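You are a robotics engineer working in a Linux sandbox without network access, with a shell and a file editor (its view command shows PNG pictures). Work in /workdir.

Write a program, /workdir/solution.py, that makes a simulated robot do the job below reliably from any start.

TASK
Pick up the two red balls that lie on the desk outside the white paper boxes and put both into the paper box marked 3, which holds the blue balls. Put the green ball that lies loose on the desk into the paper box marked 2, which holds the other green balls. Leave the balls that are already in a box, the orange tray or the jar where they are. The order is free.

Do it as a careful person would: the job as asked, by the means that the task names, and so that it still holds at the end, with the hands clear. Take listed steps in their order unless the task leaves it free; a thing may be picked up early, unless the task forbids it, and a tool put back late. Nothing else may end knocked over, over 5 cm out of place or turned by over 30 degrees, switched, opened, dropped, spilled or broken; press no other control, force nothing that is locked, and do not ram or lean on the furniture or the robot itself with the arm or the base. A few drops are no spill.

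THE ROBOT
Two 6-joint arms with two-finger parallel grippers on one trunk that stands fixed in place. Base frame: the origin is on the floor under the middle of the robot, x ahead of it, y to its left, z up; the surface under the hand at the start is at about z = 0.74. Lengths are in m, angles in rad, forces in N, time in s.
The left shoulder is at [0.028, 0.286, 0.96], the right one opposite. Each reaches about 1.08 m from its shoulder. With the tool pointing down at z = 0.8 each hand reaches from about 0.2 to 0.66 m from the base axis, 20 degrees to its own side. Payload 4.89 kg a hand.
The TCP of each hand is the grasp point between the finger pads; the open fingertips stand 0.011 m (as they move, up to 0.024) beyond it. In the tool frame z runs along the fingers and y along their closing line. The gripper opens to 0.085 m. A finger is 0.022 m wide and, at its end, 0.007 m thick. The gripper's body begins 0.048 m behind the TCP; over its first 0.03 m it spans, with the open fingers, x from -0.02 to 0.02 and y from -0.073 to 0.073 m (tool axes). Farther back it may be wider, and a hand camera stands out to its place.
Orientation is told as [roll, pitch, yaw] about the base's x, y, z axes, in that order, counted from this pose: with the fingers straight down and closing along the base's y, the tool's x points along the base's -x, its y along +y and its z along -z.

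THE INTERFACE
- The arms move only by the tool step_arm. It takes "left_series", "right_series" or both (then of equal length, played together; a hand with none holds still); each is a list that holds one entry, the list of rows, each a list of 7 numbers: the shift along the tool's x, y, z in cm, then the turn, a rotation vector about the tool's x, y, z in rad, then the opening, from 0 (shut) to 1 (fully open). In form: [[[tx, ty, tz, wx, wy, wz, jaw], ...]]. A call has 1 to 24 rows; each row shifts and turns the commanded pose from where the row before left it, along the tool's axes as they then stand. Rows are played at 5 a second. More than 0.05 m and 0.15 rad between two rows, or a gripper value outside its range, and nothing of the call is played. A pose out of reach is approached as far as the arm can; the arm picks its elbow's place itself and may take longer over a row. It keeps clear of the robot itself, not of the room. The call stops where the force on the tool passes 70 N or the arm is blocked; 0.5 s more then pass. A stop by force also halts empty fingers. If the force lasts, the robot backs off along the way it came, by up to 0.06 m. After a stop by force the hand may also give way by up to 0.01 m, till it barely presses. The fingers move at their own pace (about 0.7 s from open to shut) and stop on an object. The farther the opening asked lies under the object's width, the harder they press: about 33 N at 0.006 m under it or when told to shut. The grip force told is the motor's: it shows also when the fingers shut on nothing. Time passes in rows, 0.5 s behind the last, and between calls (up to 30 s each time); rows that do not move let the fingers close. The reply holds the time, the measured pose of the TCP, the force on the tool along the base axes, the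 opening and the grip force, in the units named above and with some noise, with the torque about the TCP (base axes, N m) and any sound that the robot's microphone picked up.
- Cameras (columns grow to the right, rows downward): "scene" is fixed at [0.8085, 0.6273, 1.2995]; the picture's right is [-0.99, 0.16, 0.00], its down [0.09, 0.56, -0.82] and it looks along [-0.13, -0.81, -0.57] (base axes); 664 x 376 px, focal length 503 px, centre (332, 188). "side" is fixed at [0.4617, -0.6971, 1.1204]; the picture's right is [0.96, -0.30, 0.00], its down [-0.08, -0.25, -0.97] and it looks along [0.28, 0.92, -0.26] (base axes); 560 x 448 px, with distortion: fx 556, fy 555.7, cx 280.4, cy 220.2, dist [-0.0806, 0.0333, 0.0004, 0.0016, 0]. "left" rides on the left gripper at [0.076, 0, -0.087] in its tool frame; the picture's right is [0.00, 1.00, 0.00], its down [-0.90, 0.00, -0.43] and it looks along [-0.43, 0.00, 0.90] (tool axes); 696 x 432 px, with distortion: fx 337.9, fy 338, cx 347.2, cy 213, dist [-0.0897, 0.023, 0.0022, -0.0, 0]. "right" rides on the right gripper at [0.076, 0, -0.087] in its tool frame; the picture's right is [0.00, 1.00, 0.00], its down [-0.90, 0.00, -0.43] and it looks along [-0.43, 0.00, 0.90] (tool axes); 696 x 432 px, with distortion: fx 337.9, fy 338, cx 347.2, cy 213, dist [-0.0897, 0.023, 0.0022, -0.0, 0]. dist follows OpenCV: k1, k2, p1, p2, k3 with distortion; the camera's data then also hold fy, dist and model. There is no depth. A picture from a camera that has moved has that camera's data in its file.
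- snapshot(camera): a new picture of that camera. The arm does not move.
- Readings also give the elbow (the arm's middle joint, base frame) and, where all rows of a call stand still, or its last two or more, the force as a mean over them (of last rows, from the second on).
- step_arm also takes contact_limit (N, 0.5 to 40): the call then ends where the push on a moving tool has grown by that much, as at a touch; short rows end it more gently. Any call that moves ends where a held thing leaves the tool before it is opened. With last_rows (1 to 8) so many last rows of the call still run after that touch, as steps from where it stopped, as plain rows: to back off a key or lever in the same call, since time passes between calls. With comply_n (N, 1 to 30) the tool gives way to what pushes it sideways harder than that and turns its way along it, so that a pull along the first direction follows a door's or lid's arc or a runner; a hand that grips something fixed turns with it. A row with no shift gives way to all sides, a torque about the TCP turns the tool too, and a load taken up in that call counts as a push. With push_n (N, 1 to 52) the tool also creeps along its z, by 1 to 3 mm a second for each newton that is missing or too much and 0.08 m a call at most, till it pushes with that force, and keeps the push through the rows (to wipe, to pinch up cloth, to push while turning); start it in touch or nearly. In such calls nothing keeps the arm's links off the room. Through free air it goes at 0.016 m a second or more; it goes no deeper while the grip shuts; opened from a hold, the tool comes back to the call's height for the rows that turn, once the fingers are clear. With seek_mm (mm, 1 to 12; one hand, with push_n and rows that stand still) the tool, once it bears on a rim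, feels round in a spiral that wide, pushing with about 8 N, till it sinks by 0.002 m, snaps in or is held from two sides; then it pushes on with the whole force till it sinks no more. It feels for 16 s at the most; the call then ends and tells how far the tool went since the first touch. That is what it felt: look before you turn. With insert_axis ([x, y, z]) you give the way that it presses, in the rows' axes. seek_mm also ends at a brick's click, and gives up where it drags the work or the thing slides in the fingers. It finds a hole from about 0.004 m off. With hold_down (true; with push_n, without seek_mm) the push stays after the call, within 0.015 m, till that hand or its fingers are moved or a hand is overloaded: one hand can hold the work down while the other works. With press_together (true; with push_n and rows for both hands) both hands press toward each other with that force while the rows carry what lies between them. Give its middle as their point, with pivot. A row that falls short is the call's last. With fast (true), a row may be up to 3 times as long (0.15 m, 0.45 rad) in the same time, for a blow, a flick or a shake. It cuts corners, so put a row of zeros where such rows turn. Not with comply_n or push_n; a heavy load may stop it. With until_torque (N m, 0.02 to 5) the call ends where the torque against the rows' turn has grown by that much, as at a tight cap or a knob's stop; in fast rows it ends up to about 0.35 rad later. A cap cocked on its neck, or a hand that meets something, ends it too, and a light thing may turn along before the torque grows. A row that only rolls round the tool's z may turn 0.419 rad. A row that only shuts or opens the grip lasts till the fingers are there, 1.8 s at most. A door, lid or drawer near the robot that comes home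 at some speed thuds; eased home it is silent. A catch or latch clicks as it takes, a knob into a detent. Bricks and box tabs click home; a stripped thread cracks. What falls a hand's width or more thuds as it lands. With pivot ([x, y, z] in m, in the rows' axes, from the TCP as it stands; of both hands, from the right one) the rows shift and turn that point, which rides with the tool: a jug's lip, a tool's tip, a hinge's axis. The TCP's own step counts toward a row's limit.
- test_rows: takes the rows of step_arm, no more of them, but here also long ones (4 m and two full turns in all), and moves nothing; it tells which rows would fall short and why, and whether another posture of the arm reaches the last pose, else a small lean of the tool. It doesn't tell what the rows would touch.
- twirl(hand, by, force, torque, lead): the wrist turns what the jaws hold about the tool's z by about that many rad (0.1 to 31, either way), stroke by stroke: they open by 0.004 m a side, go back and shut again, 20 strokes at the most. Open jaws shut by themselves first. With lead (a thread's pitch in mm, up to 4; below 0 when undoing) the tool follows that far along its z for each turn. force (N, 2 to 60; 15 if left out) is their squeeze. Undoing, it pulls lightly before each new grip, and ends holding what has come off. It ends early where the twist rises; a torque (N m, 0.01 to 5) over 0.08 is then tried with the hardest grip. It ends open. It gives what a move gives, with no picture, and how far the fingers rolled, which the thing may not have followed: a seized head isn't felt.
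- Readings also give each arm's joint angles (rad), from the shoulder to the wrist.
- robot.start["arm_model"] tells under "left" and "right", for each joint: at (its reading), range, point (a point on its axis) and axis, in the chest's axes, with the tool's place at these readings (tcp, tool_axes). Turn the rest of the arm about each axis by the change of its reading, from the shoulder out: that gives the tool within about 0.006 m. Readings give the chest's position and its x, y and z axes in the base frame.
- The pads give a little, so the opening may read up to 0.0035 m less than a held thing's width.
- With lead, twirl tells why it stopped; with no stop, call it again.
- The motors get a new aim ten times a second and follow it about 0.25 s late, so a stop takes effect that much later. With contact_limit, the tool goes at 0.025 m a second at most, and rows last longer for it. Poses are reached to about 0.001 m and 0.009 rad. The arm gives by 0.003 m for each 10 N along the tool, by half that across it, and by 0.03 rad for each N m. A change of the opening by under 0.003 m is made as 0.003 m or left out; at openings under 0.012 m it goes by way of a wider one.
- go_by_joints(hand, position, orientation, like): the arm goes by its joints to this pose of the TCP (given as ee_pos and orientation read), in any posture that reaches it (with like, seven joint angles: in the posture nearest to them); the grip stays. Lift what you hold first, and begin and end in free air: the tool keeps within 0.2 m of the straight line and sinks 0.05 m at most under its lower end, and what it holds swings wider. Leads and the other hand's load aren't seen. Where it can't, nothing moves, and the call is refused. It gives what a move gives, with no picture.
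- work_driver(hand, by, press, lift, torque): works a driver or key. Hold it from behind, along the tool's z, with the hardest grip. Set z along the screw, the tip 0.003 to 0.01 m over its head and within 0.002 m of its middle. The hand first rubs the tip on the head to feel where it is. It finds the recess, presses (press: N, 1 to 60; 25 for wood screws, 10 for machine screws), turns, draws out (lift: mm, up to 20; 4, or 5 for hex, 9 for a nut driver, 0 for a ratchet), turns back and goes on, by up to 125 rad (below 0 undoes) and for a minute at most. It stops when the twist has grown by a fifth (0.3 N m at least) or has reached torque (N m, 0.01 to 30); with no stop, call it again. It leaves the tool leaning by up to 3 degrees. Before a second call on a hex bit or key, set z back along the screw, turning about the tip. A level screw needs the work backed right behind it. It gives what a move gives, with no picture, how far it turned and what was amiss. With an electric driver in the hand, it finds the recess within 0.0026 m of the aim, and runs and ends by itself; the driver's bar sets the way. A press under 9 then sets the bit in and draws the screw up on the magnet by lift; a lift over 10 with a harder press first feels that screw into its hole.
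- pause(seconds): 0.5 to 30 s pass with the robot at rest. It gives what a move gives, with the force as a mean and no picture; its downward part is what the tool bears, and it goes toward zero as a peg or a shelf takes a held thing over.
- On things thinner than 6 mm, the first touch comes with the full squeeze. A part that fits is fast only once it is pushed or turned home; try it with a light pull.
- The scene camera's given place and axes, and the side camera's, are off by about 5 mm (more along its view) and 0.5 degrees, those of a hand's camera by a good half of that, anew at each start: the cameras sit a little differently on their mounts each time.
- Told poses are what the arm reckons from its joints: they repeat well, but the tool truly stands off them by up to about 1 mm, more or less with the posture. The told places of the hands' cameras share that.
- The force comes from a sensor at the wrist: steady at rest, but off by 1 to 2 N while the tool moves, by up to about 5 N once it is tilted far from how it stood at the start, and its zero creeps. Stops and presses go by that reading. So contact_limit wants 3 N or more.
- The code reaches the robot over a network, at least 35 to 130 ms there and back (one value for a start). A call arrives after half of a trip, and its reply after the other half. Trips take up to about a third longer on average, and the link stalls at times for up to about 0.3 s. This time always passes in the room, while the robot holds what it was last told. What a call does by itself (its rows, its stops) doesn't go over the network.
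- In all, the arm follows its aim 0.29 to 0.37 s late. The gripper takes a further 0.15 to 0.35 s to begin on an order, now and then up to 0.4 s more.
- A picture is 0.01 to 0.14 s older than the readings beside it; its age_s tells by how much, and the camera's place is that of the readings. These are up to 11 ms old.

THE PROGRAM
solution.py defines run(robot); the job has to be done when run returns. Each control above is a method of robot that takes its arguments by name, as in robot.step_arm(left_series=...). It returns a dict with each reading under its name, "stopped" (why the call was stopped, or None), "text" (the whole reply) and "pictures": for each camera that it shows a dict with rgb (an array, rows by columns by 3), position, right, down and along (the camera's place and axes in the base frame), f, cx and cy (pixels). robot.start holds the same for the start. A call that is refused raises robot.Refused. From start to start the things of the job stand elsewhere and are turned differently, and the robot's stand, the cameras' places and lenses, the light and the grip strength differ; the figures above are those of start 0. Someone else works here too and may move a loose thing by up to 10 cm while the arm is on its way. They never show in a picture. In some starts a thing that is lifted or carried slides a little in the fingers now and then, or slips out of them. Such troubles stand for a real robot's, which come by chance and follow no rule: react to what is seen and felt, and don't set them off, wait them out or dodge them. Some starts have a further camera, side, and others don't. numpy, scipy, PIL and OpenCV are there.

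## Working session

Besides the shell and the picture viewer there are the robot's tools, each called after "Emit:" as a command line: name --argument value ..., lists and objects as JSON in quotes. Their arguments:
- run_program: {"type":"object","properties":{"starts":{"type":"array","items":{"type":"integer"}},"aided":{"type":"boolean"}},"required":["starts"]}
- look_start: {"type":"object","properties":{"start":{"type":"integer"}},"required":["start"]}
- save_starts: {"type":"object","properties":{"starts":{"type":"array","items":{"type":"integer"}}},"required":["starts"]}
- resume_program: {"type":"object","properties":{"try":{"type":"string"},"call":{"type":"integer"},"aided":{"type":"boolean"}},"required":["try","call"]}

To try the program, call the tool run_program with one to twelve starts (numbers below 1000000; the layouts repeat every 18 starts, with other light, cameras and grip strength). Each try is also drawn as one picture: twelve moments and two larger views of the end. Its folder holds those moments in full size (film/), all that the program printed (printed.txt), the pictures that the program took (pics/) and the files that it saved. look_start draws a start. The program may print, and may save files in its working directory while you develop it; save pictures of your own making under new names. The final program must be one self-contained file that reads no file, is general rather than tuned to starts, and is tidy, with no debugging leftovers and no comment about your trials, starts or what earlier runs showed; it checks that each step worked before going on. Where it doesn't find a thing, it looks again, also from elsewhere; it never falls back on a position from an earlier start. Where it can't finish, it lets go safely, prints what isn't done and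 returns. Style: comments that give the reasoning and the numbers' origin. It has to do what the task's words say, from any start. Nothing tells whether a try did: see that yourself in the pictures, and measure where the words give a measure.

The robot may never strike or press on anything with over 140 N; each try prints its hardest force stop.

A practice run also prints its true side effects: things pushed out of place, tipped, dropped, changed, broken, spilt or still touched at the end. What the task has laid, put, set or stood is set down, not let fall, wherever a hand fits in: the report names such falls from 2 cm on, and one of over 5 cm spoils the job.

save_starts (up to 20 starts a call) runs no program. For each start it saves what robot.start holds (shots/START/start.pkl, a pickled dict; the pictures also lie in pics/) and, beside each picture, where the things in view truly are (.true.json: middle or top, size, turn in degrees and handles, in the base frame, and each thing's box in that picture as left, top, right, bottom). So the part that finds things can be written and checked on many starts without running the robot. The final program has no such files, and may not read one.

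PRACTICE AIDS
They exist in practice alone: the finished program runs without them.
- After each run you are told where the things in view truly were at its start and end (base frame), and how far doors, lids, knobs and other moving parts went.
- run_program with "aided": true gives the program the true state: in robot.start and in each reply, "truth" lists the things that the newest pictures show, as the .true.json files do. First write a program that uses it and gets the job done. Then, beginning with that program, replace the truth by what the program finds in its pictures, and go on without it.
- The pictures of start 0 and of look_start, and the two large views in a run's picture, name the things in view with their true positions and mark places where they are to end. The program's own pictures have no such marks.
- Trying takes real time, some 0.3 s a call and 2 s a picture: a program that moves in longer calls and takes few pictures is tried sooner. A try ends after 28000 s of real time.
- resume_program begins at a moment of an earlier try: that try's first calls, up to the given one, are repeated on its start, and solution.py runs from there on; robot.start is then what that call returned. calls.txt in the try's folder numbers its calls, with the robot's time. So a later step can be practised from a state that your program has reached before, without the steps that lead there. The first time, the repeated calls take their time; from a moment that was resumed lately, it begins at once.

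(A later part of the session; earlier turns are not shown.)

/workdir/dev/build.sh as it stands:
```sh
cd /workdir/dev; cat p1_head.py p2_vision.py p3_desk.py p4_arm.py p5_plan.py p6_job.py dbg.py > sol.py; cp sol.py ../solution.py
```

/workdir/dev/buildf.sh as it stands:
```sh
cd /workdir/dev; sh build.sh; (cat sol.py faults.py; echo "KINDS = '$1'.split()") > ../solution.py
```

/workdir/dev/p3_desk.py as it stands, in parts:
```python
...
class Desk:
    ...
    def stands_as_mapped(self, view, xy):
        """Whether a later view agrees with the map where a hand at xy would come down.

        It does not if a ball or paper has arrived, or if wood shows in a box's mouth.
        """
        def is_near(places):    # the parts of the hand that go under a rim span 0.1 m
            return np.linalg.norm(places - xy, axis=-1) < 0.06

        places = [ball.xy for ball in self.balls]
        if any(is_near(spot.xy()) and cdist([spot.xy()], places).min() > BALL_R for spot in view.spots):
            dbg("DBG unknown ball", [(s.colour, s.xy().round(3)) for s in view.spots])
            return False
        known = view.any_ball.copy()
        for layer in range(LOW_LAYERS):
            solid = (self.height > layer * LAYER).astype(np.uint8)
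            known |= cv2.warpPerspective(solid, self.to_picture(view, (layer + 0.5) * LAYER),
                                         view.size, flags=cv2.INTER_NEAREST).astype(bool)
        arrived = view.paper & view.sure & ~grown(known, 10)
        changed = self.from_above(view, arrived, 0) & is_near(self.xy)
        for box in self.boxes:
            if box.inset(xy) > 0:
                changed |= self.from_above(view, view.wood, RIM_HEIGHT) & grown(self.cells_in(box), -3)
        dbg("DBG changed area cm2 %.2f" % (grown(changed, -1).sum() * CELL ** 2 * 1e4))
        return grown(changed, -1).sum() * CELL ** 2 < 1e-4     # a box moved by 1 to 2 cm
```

Emit:
run_program --starts '[100,101,102,103,104,105,106,107,108,109,110,111]'

```text
start 100: the program ran to its end; ended at 233 s after 102 calls; force stops 0; side effects: none; picture: runs/010_start100/film.png
truly, at the start (base frame, m): ball middle [0.84, -0.158, 0.748], turned 97.0 degrees; paper box middle [0.936, 0.078, 0.764], turned -135.0 degrees; ball middle [0.963, -0.051, 0.748], turned 27.0 degrees; ball middle [0.869, -0.123, 0.748], turned 24.0 degrees; paper box middle [0.773, 0.013, 0.764], turned -155.0 degrees; plastic bag middle [0.684, -0.474, 0.886]; large gear wheel middle [0.672, -0.435, 0.825], turned -90.0 degrees; insulating tape roll middle [0.713, -0.303, 0.749], turned -90.0 degrees; ball middle [0.692, -0.14, 0.749], turned -90.0 degrees; paper box middle [0.724, -0.144, 0.763], turned -145.0 degrees; small gear wheel middle [0.737, -0.468, 0.825], turned -90.0 degrees; small model wheel middle [0.775, -0.453, 0.831], turned -90.0 degrees; whiteboard marker middle [0.742, -0.371, 0.749], turned -76.0 degrees; ballpoint pen middle [0.709, 0.063, 0.745], turned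 108.0 degrees; pen button middle [0.654, 0.047, 0.745], slid to -0.0 (shut 0.0, open 0.006)
truly, at the end (base frame, m): ball middle [0.955, 0.063, 0.749], turned 63.0 degrees; paper box middle [0.936, 0.078, 0.764], turned -135.0 degrees; ball middle [0.91, 0.099, 0.749], turned 29.0 degrees; ball middle [0.773, 0.004, 0.749], turned 14.0 degrees; paper box middle [0.773, 0.013, 0.764], turned -155.0 degrees; plastic bag middle [0.684, -0.474, 0.886]; large gear wheel middle [0.672, -0.435, 0.825], turned -90.0 degrees; small gear wheel middle [0.737, -0.468, 0.825], turned -90.0 degrees; small model wheel middle [0.775, -0.453, 0.831], turned -90.0 degrees; insulating tape roll middle [0.713, -0.303, 0.749], turned -90.0 degrees; whiteboard marker middle [0.742, -0.371, 0.749], turned -76.0 degrees; sorting tray middle [0.777, -0.578, 0.84], turned -86.0 degrees; square axle middle [0.842, -0.451, 0.834], turned -154.0 degrees; four-hole strut middle [0.861, -0.465, 0.834], turned 7.0 degrees; parts tub middle [0.777, -0.578, 0.805], turned -86.0 degrees; marker cap middle [0.796, -0.359, 0.748], turned -76.0 degrees
truly, parts that move: pen button slides from 0 (shut) to 6 (open) mm: -0 at the start, -0 to -0 on the way, -0 at the end; monitor input button slides from 0 (shut) to 1 (open) mm: -0 at the start, -0 to -0 on the way, -0 at the end; escape key slides from 0 (shut) to 3 (open) mm: -0 at the start, -0 to -0 on the way, -0 at the end; grave key slides from 0 (shut) to 3 (open) mm: -0 at the start, -0 to -0 on the way, -0 at the end; control key slides from 0 (shut) to 3 (open) mm: -0 at the start, -0 to -0 on the way, -0 at the end; tab key slides from 0 (shut) to 3 (open) mm: -0 at the start, -0 to -0 on the way, -0 at the end
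The three balls are in their boxes.

start 101: the program ran to its end; ended at 233 s after 102 calls; force stops 0; side effects: none; picture: runs/010_start101/film.png
truly, at the start (base frame, m): ball middle [0.9, -0.027, 0.748], turned 157.0 degrees; paper box middle [0.936, 0.078, 0.764], turned -135.0 degrees; ball middle [0.942, -0.119, 0.748], turned -151.0 degrees; ball middle [0.935, -0.054, 0.748], turned 139.0 degrees; paper box middle [0.773, 0.013, 0.764], turned -155.0 degrees; plastic bag middle [0.684, -0.474, 0.886]; pen button middle [0.654, 0.047, 0.745], slid to -0.0 (shut 0.0, open 0.006); ballpoint pen middle [0.709, 0.063, 0.745], turned 108.0 degrees; insulating tape roll middle [0.713, -0.303, 0.749], turned -90.0 degrees; ball middle [0.692, -0.14, 0.749], turned -90.0 degrees; paper box middle [0.724, -0.144, 0.763], turned -145.0 degrees; small model wheel middle [0.775, -0.453, 0.831], turned -90.0 degrees; whiteboard marker middle [0.742, -0.371, 0.749], turned -76.0 degrees; ball middle [0.782, 0.031, 0.749], turned -90.0 degrees
truly, at the end (base frame, m): ball middle [0.947, 0.059, 0.749], turned 95.0 degrees; paper box middle [0.936, 0.078, 0.764], turned -135.0 degrees; ball middle [0.911, 0.099, 0.749], turned -145.0 degrees; ball middle [0.769, 0.008, 0.749], turned -165.0 degrees; paper box middle [0.773, 0.013, 0.764], turned -155.0 degrees; plastic bag middle [0.684, -0.474, 0.886]; large gear wheel middle [0.672, -0.435, 0.825], turned -90.0 degrees; small model wheel middle [0.775, -0.453, 0.831], turned -90.0 degrees; insulating tape roll middle [0.713, -0.303, 0.749], turned -90.0 degrees; whiteboard marker middle [0.742, -0.371, 0.749], turned -76.0 degrees; sorting tray middle [0.777, -0.578, 0.84], turned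 -86.0 degrees; four-hole strut middle [0.861, -0.465, 0.834], turned 7.0 degrees; parts tub middle [0.777, -0.578, 0.805], turned -86.0 degrees; marker cap middle [0.796, -0.359, 0.748], turned -76.0 degrees; ball middle [0.692, -0.14, 0.749], turned -90.0 degrees; paper box middle [0.724, -0.144, 0.763], turned -145.0 degrees
truly, parts that move: pen button slides from 0 (shut) to 6 (open) mm: -0 at the start, -0 to -0 on the way, -0 at the end; monitor input button slides from 0 (shut) to 1 (open) mm: -0 at the start, -0 to -0 on the way, -0 at the end; escape key slides from 0 (shut) to 3 (open) mm: -0 at the start, -0 to -0 on the way, -0 at the end; grave key slides from 0 (shut) to 3 (open) mm: -0 at the start, -0 to -0 on the way, -0 at the end
The three balls are in their boxes.

start 102: the program ran to its end; ended at 241 s after 102 calls; force stops 0; side effects: none; picture: runs/010_start102/film.png
truly, at the start (base frame, m): ball middle [0.792, -0.178, 0.748], turned 160.0 degrees; paper box middle [0.886, 0.078, 0.764], turned -135.0 degrees; ball middle [0.882, -0.09, 0.748], turned -32.0 degrees; ball middle [0.793, -0.118, 0.748], turned 28.0 degrees; paper box middle [0.723, 0.013, 0.764], turned -155.0 degrees; plastic bag middle [0.634, -0.474, 0.886]; large gear wheel middle [0.622, -0.435, 0.825], turned -90.0 degrees; joining pin middle [0.725, -0.422, 0.824], turned 24.0 degrees; insulating tape roll middle [0.663, -0.302, 0.749], turned -90.0 degrees; pen button middle [0.604, 0.047, 0.745], slid to -0.0 (shut 0.0, open 0.006); small model wheel middle [0.725, -0.453, 0.831], turned -90.0 degrees; small gear wheel middle [0.687, -0.468, 0.825], turned -90.0 degrees; paper box middle [0.674, -0.144, 0.763], turned -145.0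 degrees; ball middle [0.642, -0.14, 0.749], turned -90.0 degrees; ballpoint pen middle [0.659, 0.063, 0.745], turned 108.0 degrees; three-hole strut middle [0.752, -0.456, 0.826], turned -86.0 degrees
truly, at the end (base frame, m): ball middle [0.903, 0.062, 0.749], turned 164.0 degrees; paper box middle [0.886, 0.078, 0.764], turned -135.0 degrees; ball middle [0.866, 0.099, 0.749], turned -29.0 degrees; ball middle [0.721, 0.007, 0.749], turned 25.0 degrees; paper box middle [0.723, 0.013, 0.764], turned -155.0 degrees; plastic bag middle [0.634, -0.474, 0.886]; large gear wheel middle [0.622, -0.435, 0.825], turned -90.0 degrees; small model wheel middle [0.725, -0.453, 0.831], turned -90.0 degrees; sorting tray middle [0.727, -0.578, 0.84], turned -86.0 degrees; whiteboard marker middle [0.692, -0.371, 0.749], turned -76.0 degrees; insulating tape roll middle [0.663, -0.302, 0.749], turned -90.0 degrees; four-hole strut middle [0.811, -0.465, 0.834], turned 7.0 degrees; parts tub middle [0.727, -0.578, 0.805], turned -86.0 degrees; marker cap middle [0.746, -0.359, 0.748], turned -76.0 degrees; ball middle [0.642, -0.14, 0.749], turned -90.0 degrees; paper box middle [0.674, -0.144, 0.763], turned -145.0 degrees
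truly, parts that move: pen button slides from 0 (shut) to 6 (open) mm: -0 at the start, -0 to -0 on the way, -0 at the end; grave key slides from 0 (shut) to 3 (open) mm: -0 at the start, -0 to -0 on the way, -0 at the end; escape key slides from 0 (shut) to 3 (open) mm: -0 at the start, -0 to -0 on the way, -0 at the end; tab key slides from 0 (shut) to 3 (open) mm: -0 at the start, -0 to -0 on the way, -0 at the end; control key slides from 0 (shut) to 3 (open) mm: -0 at the start, -0 to -0 on the way, -0 at the end; caps lock key slides from 0 (shut) to 3 (open) mm: -0 at the start, -0 to -0 on the way, -0 at the end
The three balls are in their boxes.

start 103: the program ran to its end; ended at 228 s after 100 calls; force stops 0; side effects: none; picture: runs/010_start103/film.png
truly, at the start (base frame, m): ball middle [0.8, -0.143, 0.748], turned 115.0 degrees; paper box middle [0.886, 0.078, 0.764], turned -135.0 degrees; ball middle [0.842, -0.117, 0.748], turned 75.0 degrees; ball middle [0.741, 0.119, 0.748], turned 88.0 degrees; paper box middle [0.723, 0.013, 0.764], turned -155.0 degrees; plastic bag middle [0.634, -0.474, 0.886]; joining pin middle [0.725, -0.422, 0.824], turned 24.0 degrees; large gear wheel middle [0.622, -0.435, 0.825], turned -90.0 degrees; small model wheel middle [0.725, -0.453, 0.831], turned -90.0 degrees; insulating tape roll middle [0.663, -0.302, 0.749], turned -90.0 degrees; three-hole strut middle [0.788, -0.429, 0.826], turned -8.0 degrees; joining pin middle [0.806, -0.434, 0.832], turned -35.0 degrees; three-hole strut middle [0.752, -0.456, 0.826], turned -86.0 degrees; small gear wheel middle [0.687, -0.468, 0.825], turned -90.0 degrees; paper box middle [0.674, -0.144, 0.763], turned -145.0 degrees; square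 axle middle [0.792, -0.45, 0.834], turned -154.0 degrees
truly, at the end (base frame, m): ball middle [0.895, 0.058, 0.749], turned 83.0 degrees; paper box middle [0.886, 0.078, 0.764], turned -135.0 degrees; ball middle [0.874, 0.107, 0.749], turned 73.0 degrees; ball middle [0.722, 0.005, 0.749], turned 62.0 degrees; paper box middle [0.723, 0.013, 0.764], turned -155.0 degrees; plastic bag middle [0.634, -0.474, 0.886]; large gear wheel middle [0.622, -0.435, 0.825], turned -90.0 degrees; small gear wheel middle [0.687, -0.468, 0.825], turned -90.0 degrees; small model wheel middle [0.725, -0.453, 0.831], turned -90.0 degrees; square axle middle [0.792, -0.45, 0.834], turned -154.0 degrees; sorting tray middle [0.727, -0.578, 0.84], turned -86.0 degrees; whiteboard marker middle [0.692, -0.371, 0.749], turned -76.0 degrees; insulating tape roll middle [0.663, -0.302, 0.749], turned -90.0 degrees; four-hole strut middle [0.811, -0.465, 0.834], turned 7.0 degrees; parts tub middle [0.727, -0.578, 0.805], turned -86.0 degrees; bent strut middle [0.742, -0.611, 0.836], turned 91.0 degrees
truly, parts that move: pen button slides from 0 (shut) to 6 (open) mm: -0 at the start, -0 to -0 on the way, -0 at the end; grave key slides from 0 (shut) to 3 (open) mm: -0 at the start, -0 to -0 on the way, -0 at the end; escape key slides from 0 (shut) to 3 (open) mm: -0 at the start, -0 to -0 on the way, -0 at the end; tab key slides from 0 (shut) to 3 (open) mm: -0 at the start, -0 to -0 on the way, -0 at the end
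The three balls are in their boxes.

start 104: the program ran to its end; ended at 282 s after 128 calls; force stops 0; side effects: none; picture: runs/010_start104/film.png
truly, at the start (base frame, m): ball middle [0.869, -0.064, 0.748], turned 174.0 degrees; paper box middle [0.886, 0.078, 0.764], turned -135.0 degrees; ball middle [0.946, -0.121, 0.748], turned 169.0 degrees; ball middle [0.834, -0.056, 0.748], turned 3.0 degrees; paper box middle [0.723, 0.013, 0.764], turned -155.0 degrees; plastic bag middle [0.634, -0.474, 0.886]; large gear wheel middle [0.622, -0.435, 0.825], turned -90.0 degrees; joining pin middle [0.725, -0.422, 0.824], turned 24.0 degrees; paper box middle [0.674, -0.144, 0.763], turned -145.0 degrees; insulating tape roll middle [0.663, -0.302, 0.749], turned -90.0 degrees; ball middle [0.642, -0.14, 0.749], turned -90.0 degrees; small model wheel middle [0.725, -0.453, 0.831], turned -90.0 degrees; small gear wheel middle [0.687, -0.468, 0.825], turned -90.0 degrees; ballpoint pen middle [0.659, 0.063, 0.745], turned 108.0 degrees; three-hole strut middle [0.752, -0.456, 0.826], turned -86.0 degrees; whiteboard marker middle [0.692, -0.371, 0.749], turned -76.0 degrees
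truly, at the end (base frame, m): ball middle [0.899, 0.061, 0.749], turned 176.0 degrees; paper box middle [0.886, 0.078, 0.764], turned -135.0 degrees; ball middle [0.864, 0.095, 0.749], turned 132.0 degrees; ball middle [0.721, 0.01, 0.749], turned 58.0 degrees; paper box middle [0.723, 0.013, 0.764], turned -155.0 degrees; plastic bag middle [0.634, -0.474, 0.886]; large gear wheel middle [0.622, -0.435, 0.825], turned -90.0 degrees; small gear wheel middle [0.687, -0.468, 0.825], turned -90.0 degrees; joining pin middle [0.725, -0.422, 0.824], turned 24.0 degrees; small model wheel middle [0.725, -0.453, 0.831], turned -90.0 degrees; joining pin middle [0.743, -0.412, 0.824], turned 70.0 degrees; three-hole strut middle [0.752, -0.456, 0.826], turned -86.0 degrees; three-hole strut middle [0.788, -0.429, 0.826], turned -8.0 degrees; square axle middle [0.792, -0.45, 0.834], turned -154.0 degrees; sorting tray middle [0.727, -0.578, 0.84], turned -86.0 degrees; whiteboard marker middle [0.692, -0.371, 0.749], turned -76.0 degrees
truly, parts that move: pen button slides from 0 (shut) to 6 (open) mm: -0 at the start, -0 to -0 on the way, -0 at the end; monitor input button slides from 0 (shut) to 1 (open) mm: -0 at the start, -0 to -0 on the way, -0 at the end; escape key slides from 0 (shut) to 3 (open) mm: -0 at the start, -0 to -0 on the way, -0 at the end; grave key slides from 0 (shut) to 3 (open) mm: -0 at the start, -0 to -0 on the way, -0 at the end; tab key slides from 0 (shut) to 3 (open) mm: -0 at the start, -0 to -0 on the way, -0 at the end; one key slides from 0 (shut) to 3 (open) mm: -0 at the start, -0 to -0 on the way, -0 at the end; monitor dimmer button slides from 0 (shut) to 1 (open) mm: -0 at the start, -0 to -0 on the way, -0 at the end; monitor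 brighter button slides from 0 (shut) to 1 (open) mm: -0 at the start, -0 to -0 on the way, -0 at the end
The three balls are in their boxes.

start 105: the program ran to its end; ended at 290 s after 127 calls; force stops 0; side effects: none; picture: runs/010_start105/film.png
truly, at the start (base frame, m): ball middle [0.968, -0.075, 0.748], turned -66.0 degrees; paper box middle [0.936, 0.079, 0.764], turned -135.0 degrees; ball middle [0.89, -0.134, 0.748], turned 4.0 degrees; ball middle [0.951, -0.129, 0.748], turned -135.0 degrees; paper box middle [0.773, 0.013, 0.764], turned -155.0 degrees; plastic bag middle [0.684, -0.474, 0.886]; ball middle [0.692, -0.139, 0.749], turned -90.0 degrees; large gear wheel middle [0.672, -0.435, 0.825], turned -90.0 degrees; paper box middle [0.724, -0.144, 0.763], turned -145.0 degrees; pen button middle [0.654, 0.047, 0.745], slid to -0.0 (shut 0.0, open 0.006); insulating tape roll middle [0.713, -0.302, 0.749], turned -90.0 degrees; ballpoint pen middle [0.709, 0.063, 0.745], turned 108.0 degrees; small gear wheel middle [0.737, -0.468, 0.825], turned -90.0 degrees; whiteboard marker middle [0.742, -0.371, 0.749], turned -76.0 degrees; small model wheel middle [0.775, -0.453, 0.831], turned -90.0 degrees; ball middle [0.765, -0.015, 0.749], turned -90.0 degrees
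truly, at the end (base frame, m): ball middle [0.915, 0.094, 0.749], turned -109.0 degrees; paper box middle [0.936, 0.079, 0.764], turned -135.0 degrees; ball middle [0.945, 0.06, 0.749], turned 3.0 degrees; ball middle [0.774, 0.004, 0.749], turned -136.0 degrees; paper box middle [0.773, 0.013, 0.764], turned -155.0 degrees; plastic bag middle [0.684, -0.474, 0.886]; large gear wheel middle [0.672, -0.435, 0.825], turned -90.0 degrees; small gear wheel middle [0.737, -0.468, 0.825], turned -90.0 degrees; joining pin middle [0.775, -0.422, 0.824], turned 24.0 degrees; small model wheel middle [0.775, -0.453, 0.831], turned -90.0 degrees; joining pin middle [0.793, -0.412, 0.824], turned 70.0 degrees; three-hole strut middle [0.802, -0.456, 0.826], turned -86.0 degrees; five-hole strut middle [0.695, -0.609, 0.826], turned 7.0 degrees; insulating tape roll middle [0.713, -0.302, 0.749], turned -90.0 degrees; whiteboard marker middle [0.742, -0.371, 0.749], turned -76.0 degrees; sorting tray middle [0.777, -0.578, 0.84], turned -86.0 degrees
truly, parts that move: pen button slides from 0 (shut) to 6 (open) mm: -0 at the start, -0 to -0 on the way, -0 at the end; monitor input button slides from 0 (shut) to 1 (open) mm: -0 at the start, -0 to -0 on the way, -0 at the end; escape key slides from 0 (shut) to 3 (open) mm: -0 at the start, -0 to -0 on the way, -0 at the end; grave key slides from 0 (shut) to 3 (open) mm: -0 at the start, -0 to -0 on the way, -0 at the end; tab key slides from 0 (shut) to 3 (open) mm: -0 at the start, -0 to -0 on the way, -0 at the end; monitor dimmer button slides from 0 (shut) to 1 (open) mm: -0 at the start, -0 to -0 on the way, -0 at the end; one key slides from 0 (shut) to 3 (open) mm: -0 at the start, -0 to -0 on the way, -0 at the end
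The three balls are in their boxes.

start 106: the program ran to its end; ended at 226 s after 101 calls; force stops 0; side effects: none; picture: runs/010_start106/film.png
truly, at the start (base frame, m): ball middle [0.81, -0.147, 0.748], turned 7.0 degrees; paper box middle [0.836, 0.029, 0.764], turned -135.0 degrees; ball middle [0.808, -0.107, 0.748], turned 9.0 degrees; ball middle [0.736, -0.157, 0.748], turned 63.0 degrees; paper box middle [0.673, -0.037, 0.764], turned -155.0 degrees; plastic bag middle [0.584, -0.524, 0.886]; large gear wheel middle [0.572, -0.485, 0.825], turned -90.0 degrees; joining pin middle [0.675, -0.472, 0.824], turned 24.0 degrees; small gear wheel middle [0.637, -0.518, 0.825], turned -90.0 degrees; joining pin middle [0.693, -0.462, 0.824], turned 70.0 degrees; small model wheel middle [0.675, -0.503, 0.831], turned -90.0 degrees; insulating tape roll middle [0.613, -0.352, 0.749], turned -90.0 degrees; whiteboard marker middle [0.642, -0.421, 0.749], turned -76.0 degrees; three-hole strut middle [0.738, -0.479, 0.826], turned -8.0 degrees; square axle middle [0.742, -0.5, 0.834], turned -154.0 degrees; ball middle [0.592, -0.189, 0.749], turned -90.0 degrees
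truly, at the end (base frame, m): ball middle [0.813, 0.047, 0.749], turned 4.0 degrees; paper box middle [0.836, 0.029, 0.764], turned -135.0 degrees; ball middle [0.851, 0.011, 0.749], turned 17.0 degrees; ball middle [0.675, -0.042, 0.749], turned 62.0 degrees; paper box middle [0.673, -0.037, 0.764], turned -155.0 degrees; plastic bag middle [0.584, -0.524, 0.886]; large gear wheel middle [0.572, -0.485, 0.825], turned -90.0 degrees; joining pin middle [0.675, -0.472, 0.824], turned 24.0 degrees; small gear wheel middle [0.637, -0.518, 0.825], turned -90.0 degrees; joining pin middle [0.693, -0.462, 0.824], turned 70.0 degrees; small model wheel middle [0.675, -0.503, 0.831], turned -90.0 degrees; three-hole strut middle [0.702, -0.506, 0.826], turned -86.0 degrees; three-hole strut middle [0.738, -0.479, 0.826], turned -8.0 degrees; square axle middle [0.742, -0.5, 0.834], turned -154.0 degrees; insulating tape roll middle [0.613, -0.352, 0.749], turned -90.0 degrees; joining pin middle [0.756, -0.484, 0.832], turned -35.0 degrees
truly, parts that move: pen button slides from 0 (shut) to 6 (open) mm: -0 at the start, -0 to -0 on the way, -0 at the end; escape key slides from 0 (shut) to 3 (open) mm: -0 at the start, -0 to -0 on the way, -0 at the end; grave key slides from 0 (shut) to 3 (open) mm: -0 at the start, -0 to -0 on the way, -0 at the end; control key slides from 0 (shut) to 3 (open) mm: -0 at the start, -0 to -0 on the way, -0 at the end; function key slides from 0 (shut) to 3 (open) mm: -0 at the start, -0 to -0 on the way, -0 at the end
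The three balls are in their boxes.

start 107: the program ran to its end; ended at 229 s after 101 calls; force stops 0; side effects: none; picture: runs/010_start107/film.png
truly, at the start (base frame, m): ball middle [0.836, -0.133, 0.748], turned 94.0 degrees; paper box middle [0.886, 0.078, 0.764], turned -135.0 degrees; ball middle [0.781, -0.136, 0.748], turned -24.0 degrees; ball middle [0.872, -0.079, 0.748], turned 56.0 degrees; paper box middle [0.723, 0.013, 0.764], turned -155.0 degrees; plastic bag middle [0.634, -0.474, 0.886]; large gear wheel middle [0.622, -0.435, 0.825], turned -90.0 degrees; small gear wheel middle [0.687, -0.468, 0.825], turned -90.0 degrees; joining pin middle [0.725, -0.422, 0.824], turned 24.0 degrees; small model wheel middle [0.725, -0.453, 0.831], turned -90.0 degrees; joining pin middle [0.743, -0.412, 0.824], turned 70.0 degrees; three-hole strut middle [0.752, -0.456, 0.826], turned -86.0 degrees; insulating tape roll middle [0.663, -0.302, 0.749], turned -90.0 degrees; whiteboard marker middle [0.692, -0.371, 0.749], turned -76.0 degrees; three-hole strut middle [0.788, -0.429, 0.826], turned -8.0 degrees; square axle middle [0.792, -0.45, 0.834], turned -154.0 degrees
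truly, at the end (base frame, m): ball middle [0.864, 0.098, 0.749], turned 101.0 degrees; paper box middle [0.886, 0.078, 0.764], turned -135.0 degrees; ball middle [0.897, 0.057, 0.749], turned -99.0 degrees; ball middle [0.722, 0.011, 0.749], turned 58.0 degrees; paper box middle [0.723, 0.013, 0.764], turned -155.0 degrees; plastic bag middle [0.634, -0.474, 0.886]; large gear wheel middle [0.622, -0.435, 0.825], turned -90.0 degrees; small gear wheel middle [0.687, -0.468, 0.825], turned -90.0 degrees; small model wheel middle [0.725, -0.453, 0.831], turned -90.0 degrees; square axle middle [0.792, -0.45, 0.834], turned -154.0 degrees; whiteboard marker middle [0.692, -0.371, 0.749], turned -76.0 degrees; sorting tray middle [0.727, -0.578, 0.84], turned -86.0 degrees; insulating tape roll middle [0.663, -0.302, 0.749], turned -90.0 degrees; four-hole strut middle [0.811, -0.465, 0.834], turned 7.0 degrees; parts tub middle [0.727, -0.578, 0.805], turned -86.0 degrees; marker cap middle [0.746, -0.359, 0.748], turned -76.0 degrees
truly, parts that move: pen button slides from 0 (shut) to 6 (open) mm: -0 at the start, -0 to -0 on the way, -0 at the end; monitor input button slides from 0 (shut) to 1 (open) mm: -0 at the start, -0 to -0 on the way, -0 at the end; escape key slides from 0 (shut) to 3 (open) mm: -0 at the start, -0 to -0 on the way, -0 at the end; grave key slides from 0 (shut) to 3 (open) mm: -0 at the start, -0 to -0 on the way, -0 at the end
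The three balls are in their boxes.

start 108: the program ran to its end; ended at 233 s after 102 calls; force stops 0; side effects: none; picture: runs/010_start108/film.png
truly, at the start (base frame, m): ball middle [0.81, -0.124, 0.748], turned -84.0 degrees; paper box middle [0.886, 0.128, 0.764], turned -135.0 degrees; ball middle [0.83, 0.013, 0.748], turned 112.0 degrees; ball middle [0.857, -0.075, 0.748], turned -92.0 degrees; paper box middle [0.723, 0.063, 0.764], turned -155.0 degrees; pen button middle [0.604, 0.097, 0.745], slid to -0.0 (shut 0.0, open 0.006); ballpoint pen middle [0.659, 0.113, 0.745], turned 108.0 degrees; plastic bag middle [0.634, -0.424, 0.886]; large gear wheel middle [0.622, -0.385, 0.825], turned -90.0 degrees; ball middle [0.732, 0.081, 0.749], turned -90.0 degrees; ball middle [0.715, 0.034, 0.749], turned -90.0 degrees; insulating tape roll middle [0.663, -0.252, 0.749], turned -90.0 degrees; small gear wheel middle [0.687, -0.418, 0.825], turned -90.0 degrees; small model wheel middle [0.725, -0.403, 0.831], turned -90.0 degrees; ball middle [0.642, -0.09, 0.749], turned -90.0 degrees; paper box middle [0.674, -0.094, 0.763], turned -145.0 degrees
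truly, at the end (base frame, m): ball middle [0.872, 0.156, 0.749], turned -88.0 degrees; paper box middle [0.886, 0.128, 0.764], turned -135.0 degrees; ball middle [0.9, 0.107, 0.749], turned 113.0 degrees; ball middle [0.723, 0.058, 0.749], turned -115.0 degrees; paper box middle [0.723, 0.063, 0.764], turned -155.0 degrees; plastic bag middle [0.634, -0.424, 0.886]; large gear wheel middle [0.622, -0.385, 0.825], turned -90.0 degrees; small gear wheel middle [0.687, -0.418, 0.825], turned -90.0 degrees; small model wheel middle [0.725, -0.403, 0.831], turned -90.0 degrees; sorting tray middle [0.727, -0.528, 0.84], turned -86.0 degrees; whiteboard marker middle [0.692, -0.321, 0.749], turned -76.0 degrees; parts tub middle [0.727, -0.528, 0.805], turned -86.0 degrees; insulating tape roll middle [0.663, -0.252, 0.749], turned -90.0 degrees; marker cap middle [0.746, -0.309, 0.748], turned -76.0 degrees; bent strut middle [0.836, -0.565, 0.842], turned -82.0 degrees; ballpoint pen middle [0.659, 0.113, 0.745], turned 108.0 degrees
truly, parts that move: pen button slides from 0 (shut) to 6 (open) mm: -0 at the start, -0 to -0 on the way, -0 at the end; escape key slides from 0 (shut) to 3 (open) mm: -0 at the start, -0 to -0 on the way, -0 at the end; grave key slides from 0 (shut) to 3 (open) mm: -0 at the start, -0 to -0 on the way, -0 at the end; tab key slides from 0 (shut) to 3 (open) mm: -0 at the start, -0 to -0 on the way, -0 at the end; caps lock key slides from 0 (shut) to 3 (open) mm: -0 at the start, -0 to -0 on the way, -0 at the end
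The three balls are in their boxes.

start 109: the program ran to its end; ended at 241 s after 102 calls; force stops 0; side effects: none; picture: runs/010_start109/film.png
truly, at the start (base frame, m): ball middle [0.761, 0.172, 0.748], turned -23.0 degrees; paper box middle [0.886, 0.128, 0.764], turned -135.0 degrees; ball middle [0.82, -0.089, 0.748], turned 45.0 degrees; ball middle [0.842, -0.013, 0.748], turned 65.0 degrees; paper box middle [0.723, 0.063, 0.764], turned -155.0 degrees; ball middle [0.642, -0.09, 0.749], turned -90.0 degrees; paper box middle [0.674, -0.094, 0.763], turned -145.0 degrees; large gear wheel middle [0.622, -0.385, 0.825], turned -90.0 degrees; insulating tape roll middle [0.663, -0.252, 0.749], turned -90.0 degrees; plastic bag middle [0.634, -0.424, 0.886]; whiteboard marker middle [0.692, -0.321, 0.749], turned -76.0 degrees; small gear wheel middle [0.687, -0.418, 0.825], turned -90.0 degrees; small model wheel middle [0.725, -0.403, 0.831], turned -90.0 degrees; marker cap middle [0.746, -0.309, 0.748], turned -76.0 degrees; ball middle [0.715, 0.034, 0.749], turned -90.0 degrees; pen button middle [0.604, 0.097, 0.745], slid to -0.0 (shut 0.0, open 0.006)
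truly, at the end (base frame, m): ball middle [0.875, 0.154, 0.749], turned 9.0 degrees; paper box middle [0.886, 0.128, 0.764], turned -135.0 degrees; ball middle [0.903, 0.113, 0.749], turned 46.0 degrees; ball middle [0.723, 0.059, 0.749], turned 66.0 degrees; paper box middle [0.723, 0.063, 0.764], turned -155.0 degrees; plastic bag middle [0.634, -0.424, 0.886]; large gear wheel middle [0.622, -0.385, 0.825], turned -90.0 degrees; small gear wheel middle [0.687, -0.418, 0.825], turned -90.0 degrees; small model wheel middle [0.725, -0.403, 0.831], turned -90.0 degrees; sorting tray middle [0.727, -0.528, 0.84], turned -86.0 degrees; square axle middle [0.792, -0.4, 0.834], turned -154.0 degrees; bent strut middle [0.742, -0.561, 0.836], turned 91.0 degrees; whiteboard marker middle [0.692, -0.321, 0.749], turned -76.0 degrees; parts tub middle [0.727, -0.528, 0.805], turned -86.0 degrees; four-hole strut middle [0.811, -0.415, 0.834], turned 7.0 degrees; square axle middle [0.819, -0.387, 0.833], turned 90.0 degrees
truly, parts that move: pen button slides from 0 (shut) to 6 (open) mm: -0 at the start, -0 to -0 on the way, -0 at the end; grave key slides from 0 (shut) to 3 (open) mm: -0 at the start, -0 to -0 on the way, -0 at the end; escape key slides from 0 (shut) to 3 (open) mm: -0 at the start, -0 to -0 on the way, -0 at the end
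The three balls are in their boxes.

start 110: the program ran to its end; ended at 229 s after 103 calls; force stops 0; side effects: none; picture: runs/010_start110/film.png
truly, at the start (base frame, m): ball middle [0.784, -0.089, 0.748], turned 59.0 degrees; paper box middle [0.886, 0.128, 0.764], turned -135.0 degrees; ball middle [0.783, -0.054, 0.748], turned -11.0 degrees; ball middle [0.864, 0.018, 0.748], turned -28.0 degrees; paper box middle [0.723, 0.063, 0.764], turned -155.0 degrees; plastic bag middle [0.634, -0.424, 0.886]; large gear wheel middle [0.622, -0.385, 0.825], turned -90.0 degrees; insulating tape roll middle [0.663, -0.252, 0.749], turned -90.0 degrees; small gear wheel middle [0.687, -0.418, 0.825], turned -90.0 degrees; ball middle [0.642, -0.09, 0.749], turned -90.0 degrees; small model wheel middle [0.725, -0.403, 0.831], turned -90.0 degrees; paper box middle [0.674, -0.094, 0.763], turned -145.0 degrees; whiteboard marker middle [0.692, -0.321, 0.749], turned -76.0 degrees; pen button middle [0.604, 0.097, 0.745], slid to -0.0 (shut 0.0, open 0.006); ballpoint pen middle [0.659, 0.113, 0.745], turned 108.0 degrees; marker cap middle [0.746, -0.309, 0.748], turned -76.0 degrees
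truly, at the end (base frame, m): ball middle [0.872, 0.154, 0.749], turned 13.0 degrees; paper box middle [0.886, 0.128, 0.764], turned -135.0 degrees; ball middle [0.9, 0.111, 0.749], turned 37.0 degrees; ball middle [0.723, 0.057, 0.749], turned -28.0 degrees; paper box middle [0.723, 0.063, 0.764], turned -155.0 degrees; plastic bag middle [0.634, -0.424, 0.886]; large gear wheel middle [0.622, -0.385, 0.825], turned -90.0 degrees; small gear wheel middle [0.687, -0.418, 0.825], turned -90.0 degrees; small model wheel middle [0.725, -0.403, 0.831], turned -90.0 degrees; joining pin middle [0.725, -0.372, 0.824], turned 24.0 degrees; five-hole strut middle [0.644, -0.543, 0.826], turned 4.0 degrees; joining pin middle [0.743, -0.362, 0.824], turned 70.0 degrees; five-hole strut middle [0.645, -0.559, 0.826], turned 7.0 degrees; three-hole strut middle [0.752, -0.406, 0.826], turned -86.0 degrees; sorting tray middle [0.727, -0.528, 0.84], turned -86.0 degrees; five-hole strut middle [0.646, -0.575, 0.826], turned 10.0 degrees
truly, parts that move: pen button slides from 0 (shut) to 6 (open) mm: -0 at the start, -0 to -0 on the way, -0 at the end; escape key slides from 0 (shut) to 3 (open) mm: -0 at the start, -0 to -0 on the way, -0 at the end
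The three balls are in their boxes.

start 111: the program ran to its end; ended at 238 s after 102 calls; force stops 0; side effects: none; picture: runs/010_start111/film.png
truly, at the start (base frame, m): ball middle [0.832, -0.04, 0.748], turned -90.0 degrees; paper box middle [0.836, 0.128, 0.764], turned -135.0 degrees; ball middle [0.743, -0.059, 0.748], turned 19.0 degrees; ball middle [0.812, 0.006, 0.748], turned 154.0 degrees; paper box middle [0.673, 0.063, 0.764], turned -155.0 degrees; plastic bag middle [0.584, -0.424, 0.886]; large gear wheel middle [0.572, -0.385, 0.825], turned -90.0 degrees; joining pin middle [0.675, -0.372, 0.824], turned 24.0 degrees; insulating tape roll middle [0.613, -0.252, 0.749], turned -90.0 degrees; small model wheel middle [0.675, -0.403, 0.831], turned -90.0 degrees; small gear wheel middle [0.637, -0.418, 0.825], turned -90.0 degrees; paper box middle [0.624, -0.094, 0.763], turned -145.0 degrees; ball middle [0.592, -0.09, 0.749], turned -90.0 degrees; whiteboard marker middle [0.642, -0.321, 0.749], turned -76.0 degrees; three-hole strut middle [0.702, -0.406, 0.826], turned -86.0 degrees; marker cap middle [0.696, -0.309, 0.748], turned -76.0 degrees
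truly, at the end (base frame, m): ball middle [0.853, 0.113, 0.749], turned -92.0 degrees; paper box middle [0.836, 0.128, 0.764], turned -135.0 degrees; ball middle [0.814, 0.144, 0.749], turned -8.0 degrees; ball middle [0.675, 0.056, 0.749], turned 155.0 degrees; paper box middle [0.673, 0.063, 0.764], turned -155.0 degrees; plastic bag middle [0.584, -0.424, 0.886]; large gear wheel middle [0.572, -0.385, 0.825], turned -90.0 degrees; small gear wheel middle [0.637, -0.418, 0.825], turned -90.0 degrees; small model wheel middle [0.675, -0.403, 0.831], turned -90.0 degrees; joining pin middle [0.675, -0.372, 0.824], turned 24.0 degrees; joining pin middle [0.693, -0.362, 0.824], turned 70.0 degrees; three-hole strut middle [0.702, -0.406, 0.826], turned -86.0 degrees; five-hole strut middle [0.594, -0.543, 0.826], turned 4.0 degrees; sorting tray middle [0.677, -0.528, 0.84], turned -86.0 degrees; square axle middle [0.742, -0.4, 0.834], turned -154.0 degrees; five-hole strut middle [0.595, -0.559, 0.826], turned 7.0 degrees
truly, parts that move: pen button slides from 0 (shut) to 6 (open) mm: -0 at the start, -0 to -0 on the way, -0 at the end; escape key slides from 0 (shut) to 3 (open) mm: -0 at the start, -0 to -0 on the way, -0 at the end; grave key slides from 0 (shut) to 3 (open) mm: -0 at the start, -0 to -0 on the way, -0 at the end; control key slides from 0 (shut) to 3 (open) mm: -0 at the start, -0 to -0 on the way, -0 at the end; function key slides from 0 (shut) to 3 (open) mm: -0 at the start, -0 to -0 on the way, -0 at the end; alt key slides from 0 (shut) to 3 (open) mm: -0 at the start, -0 to -0 on the way, -0 at the end
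The three balls are in their boxes.
```

```bash
cd /workdir; for d in runs/010_*; do echo "== $d"; grep -hE "DBG plan |SURPRISE|DBG aim|changed" $d/log.txt | tr '\n' ' ' | sed 's/DBG //g; s/changed area cm2/ch/g; s/plan /\n  plan /g' | cut -c1-170; echo; done
```

```text
== runs/010_start100

  plan green [ 0.869 -0.123] right y-1.72 t0.00 y-1.89 t0.00 room 7.2 [0.774 0.006 0.765] ch 0.00 aim mm [1.  1.2] touch [ 0.0002  0.0007 -0.0015] [-0.4  0.3  0.9] stoppe
  plan red [ 0.84  -0.158] left y-0.26 t-0.24 y-0.83 t-0.24 room 6.5 [0.953 0.064 0.767] ch 0.00 aim mm [-1.6 -1.1] touch [-0.0001  0.0001 -0.0015] [0.5 0.3 0.8] stopped 
  plan red [ 0.963 -0.051] left y2.41 t0.54 y2.41 t0.00 room 3.5 [0.914 0.094 0.765] ch 0.00 aim mm [-0.4 -0.9] touch [ 0.0004 -0.0002 -0.0013] [ 1.2 -0.2 -0.5] stopped i

== runs/010_start101

  plan green [ 0.934 -0.054] right y0.13 t-0.18 y1.11 t0.00 room 7.2 [0.77  0.011 0.765] ch 0.00 aim mm [1.9 1.2] touch [-0.      0.0002 -0.0016] [-0.1 -0.3  1. ] stopped
  plan red [ 0.899 -0.027] left y0.25 t-0.24 y-0.83 t-0.18 room 6.2 [0.945 0.06  0.767] ch 0.00 aim mm [-0.6 -0.6] touch [-0.     -0.     -0.0028] [-0.3 -0.5  2.2] stoppe
  plan red [ 0.941 -0.119] left y2.34 t0.54 y2.41 t0.00 room 3.0 [0.914 0.095 0.765] ch 0.00 aim mm [-0.5 -0.5] touch [ 0.0004 -0.0003 -0.0027] [-1.2 -0.9  1. ] stopped i

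== runs/010_start102

  plan green [ 0.793 -0.118] right y-1.94 t0.00 y-1.99 t0.00 room 7.5 [0.722 0.008 0.765] ch 0.00 aim mm [ 1.8 -0.5] touch [-0.0001  0.0001 -0.0018] [0.2 0.  0.4] stopped
  plan red [ 0.792 -0.178] left y-0.90 t-0.18 y-0.85 t0.00 room 5.7 [0.902 0.06  0.765] ch 0.00 aim mm [-1.1 -0. ] touch [ 0.0001  0.0004 -0.0022] [0.5 0.5 1.3] stopped i
  plan red [ 0.882 -0.09 ] left y2.34 t0.24 y2.40 t0.00 room 3.5 [0.866 0.096 0.765] ch 0.00 aim mm [-1.1 -0.5] touch [ 0.0004  0.0003 -0.0024] [1.  0.4 0.8] stopped in r

== runs/010_start103

  plan green [0.74  0.118] right y1.71 t0.00 y1.25 t0.00 room 7.2 [0.723 0.006 0.765] ch 0.00 aim mm [0.  1.8] touch [ 0.0007 -0.     -0.0013] [-0.2  0.7  0.3] stopped in
  plan red [ 0.799 -0.143] left y-0.27 t-0.12 y-0.85 t0.00 room 6.2 [0.895 0.058 0.765] ch 0.00 aim mm [ 0.6 -0.3] touch [-0.0004 -0.0002 -0.002 ] [1.4 0.6 0.9] stopped i
  plan red [ 0.841 -0.117] left y-0.82 t-0.18 y-0.84 t0.00 room 3.5 [0.875 0.106 0.765] ch 0.00 aim mm [ 0.6 -0.4] touch [-0.001  -0.0004 -0.002 ] [0.5 0.7 2. ] stopped i

== runs/010_start104

  plan green [ 0.832 -0.056] right y0.16 t0.00 y1.13 t0.00 room 7.5 [0.719 0.007 0.765] ch 0.00 aim mm [-0.6 -0.3] touch [ 0.      0.0001 -0.0025] [0.1 0.6 0.6] stopped i
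  plan red [ 0.867 -0.064] left y-0.88 t-0.18 y-0.85 t0.00 room 6.2 [0.899 0.059 0.765] ch 0.00 aim mm [ 1.6 -0.3] touch [ 0.      0.0004 -0.0013] [-0.2 -0.1  0.6] stoppe
  plan red [ 0.944 -0.121] right y-0.18 t-0.12 y-0.92 t0.00 room 3.5 [ 0.763 -0.077  0.765] ch 0.00 aim mm [-0.6 -1.1] touch [-0.      0.0001 -0.003 ] [ 0.1 -0.1  0.6] st
  plan red [ 0.763 -0.077] left y2.30 t0.00 y2.40 t0.00 room 3.0 [0.863 0.095 0.765] ch 0.00 aim mm [ 0.9 -0.4] touch [ 0.0001  0.0001 -0.0018] [0.2 0.2 1. ] stopped in r

== runs/010_start105

  plan green [ 0.952 -0.128] right y1.13 t-0.12 y1.11 t0.00 room 7.2 [0.776 0.007 0.765] ch 0.00 aim mm [0.4 0.7] touch [ 0.0006 -0.0004 -0.002 ] [0.5 0.  0.4] stopped in
  plan red [ 0.891 -0.132] left y2.31 t0.42 y2.29 t0.18 room 7.5 [0.947 0.06  0.767] ch 0.00 aim mm [-1.1 -0.6] touch [-0.0003 -0.0002 -0.0017] [-0.4  1.5  1.1] stopped i
  plan red [ 0.969 -0.074] right y0.11 t-0.30 y-0.92 t0.00 room 3.0 [ 0.844 -0.057  0.765] ch 0.00 aim mm [ 0.  -0.3] touch [ 0.0004 -0.     -0.0021] [ 0.4 -0.2  0.8] sto
  plan red [ 0.842 -0.051] left y2.12 t0.00 y2.42 t0.00 room 3.0 [0.916 0.095 0.765] ch 0.00 aim mm [-0.9 -0.2] touch [ 0.0004  0.0001 -0.0019] [ 0.1 -0.1  1.2] stopped i

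== runs/010_start106

  plan green [ 0.737 -0.158] left y-1.88 t0.00 y-1.90 t0.00 room 7.5 [ 0.675 -0.042  0.765] ch 0.00 aim mm [-1.1  0.2] touch [-0.0001  0.0001 -0.0015] [-0.1 -0.4  0.8] st
  plan red [ 0.809 -0.108] right y-0.97 t0.00 y-0.83 t0.00 room 5.7 [0.851 0.01  0.765] ch 0.00 aim mm [ 0.6 -0. ] touch [ 0.0001  0.     -0.0017] [0.4 0.6 0.8] stopped i
  plan red [ 0.81  -0.148] right y2.46 t0.00 y2.42 t0.00 room 3.5 [0.815 0.046 0.765] ch 0.00 aim mm [ 1.6 -0.7] touch [ 0.0003 -0.0004 -0.0017] [-0.2 -0.1  0.4] stopped 

== runs/010_start107

  plan green [ 0.872 -0.079] right y1.21 t0.00 y1.25 t0.00 room 7.2 [0.722 0.01  0.765] ch 0.00 aim mm [-2.2 -0.3] touch [ 0.0003 -0.0005 -0.0026] [-0.6 -0.3  1.3] stoppe
  plan red [ 0.78  -0.136] left y0.33 t0.00 y-0.97 t0.00 room 5.3 [0.898 0.058 0.765] ch 0.00 aim mm [0.6 0.2] touch [ 0.0007 -0.0002 -0.0014] [0.4 0.4 1.1] stopped in ro
  plan red [ 0.835 -0.133] left y2.28 t0.18 y2.40 t0.00 room 4.0 [0.866 0.098 0.765] ch 0.00 aim mm [ 1.5 -0.1] touch [ 0.0001  0.0001 -0.0015] [0.4 0.  1.2] stopped in r

== runs/010_start108

  plan green [ 0.858 -0.074] right y-1.55 t0.00 y-1.93 t0.00 room 7.5 [0.724 0.059 0.765] ch 0.00 aim mm [-0.2  0.9] touch [ 0.0005 -0.0001 -0.0013] [0.2 0.3 0.3] stopped
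  plan red [0.83  0.013] left y-0.93 t0.00 y-0.91 t0.00 room 5.7 [0.9   0.107 0.765] ch 0.00 aim mm [-0.4 -0.5] touch [ 0.0003 -0.0004 -0.0019] [-0.7  0.   1.3] stopped i
  plan red [ 0.81  -0.123] left y-0.72 t-0.06 y-0.78 t0.00 room 4.0 [0.872 0.155 0.765] ch 0.00 aim mm [-0.  -0.7] touch [ 0.      0.0008 -0.0018] [0.  0.1 1.1] stopped i

== runs/010_start109

  plan green [ 0.841 -0.014] right y-1.95 t0.00 y-1.93 t0.00 room 7.9 [0.723 0.058 0.765] ch 0.00 aim mm [ 1.2 -1.8] touch [ 0.0002  0.0001 -0.0018] [0.1 0.7 1.1] stopped
  plan red [ 0.82 -0.09] left y2.32 t0.06 y2.33 t0.00 room 5.3 [0.903 0.114 0.765] ch 0.00 aim mm [-0.6  1.6] touch [-0.0001  0.0007 -0.0015] [ 0.  -0.4  1.2] stopped in 
  plan red [0.76  0.171] left y1.76 t0.00 y2.33 t0.00 room 3.0 [0.875 0.154 0.765] ch 0.00 aim mm [-0.5  1.1] touch [ 0.0002  0.0001 -0.0017] [-0.1 -0.4  1.3] stopped in 

== runs/010_start110

  plan green [0.864 0.018] left y-1.99 t0.00 y-1.99 t0.00 room 7.5 [0.724 0.058 0.765] ch 0.00 aim mm [ 1.4 -0.6] touch [ 0.0004  0.0007 -0.0014] [0.1 0.4 0.8] stopped in
  plan red [ 0.782 -0.053] left y-1.62 t0.00 y-0.79 t0.00 room 6.2 [0.9   0.11  0.765] ch 0.00 aim mm [ 1.9 -0.8] touch [-0.0002 -0.0004 -0.0014] [ 0.  -0.1  1. ] stopped
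  plan red [ 0.783 -0.088] left y0.02 t0.00 y-0.78 t0.00 room 4.0 [0.872 0.154 0.765] ch 0.00 aim mm [ 0.7 -0.3] touch [ 0.0001  0.0004 -0.0015] [-0.1 -0.1  1.3] stopped 

== runs/010_start111

  plan green [0.811 0.005] left y-1.91 t0.00 y-1.90 t0.00 room 7.5 [0.674 0.056 0.765] ch 0.00 aim mm [2.  0.6] touch [ 0.0007 -0.0002 -0.0016] [-0.1  0.1  1.1] stopped i
  plan red [ 0.831 -0.041] left y2.37 t0.00 y2.32 t0.00 room 6.2 [0.854 0.112 0.765] ch 0.00 aim mm [ 1.2 -0.3] touch [-0.      0.0005 -0.0017] [ 0.1 -0.2  1.1] stopped i
  plan red [ 0.742 -0.06 ] left y-0.33 t0.00 y-0.80 t0.00 room 3.5 [0.814 0.144 0.765] ch 0.00 aim mm [0.5 0.6] touch [-0.0006 -0.0002 -0.0017] [-0.7  0.4  1.3] stopped i
```

View /workdir/runs/010_start105/film.png

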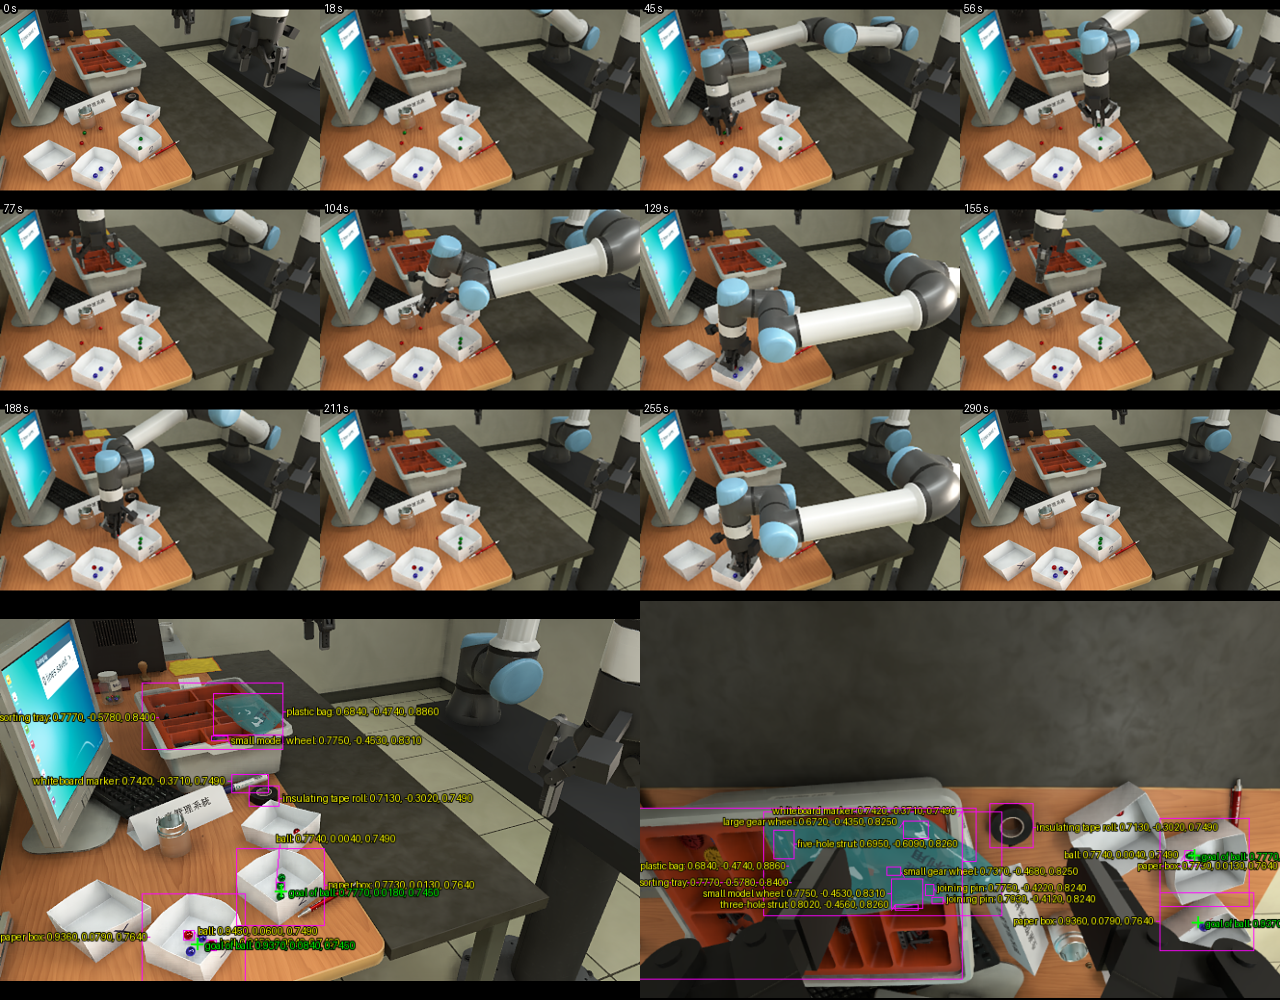

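```bash
cd /workdir; sh dev/buildf.sh "box slip ball box lift"; tail -2 solution.py
```

```text
    Faulty(robot, KINDS).run()
KINDS = 'box slip ball box lift'.split()
```

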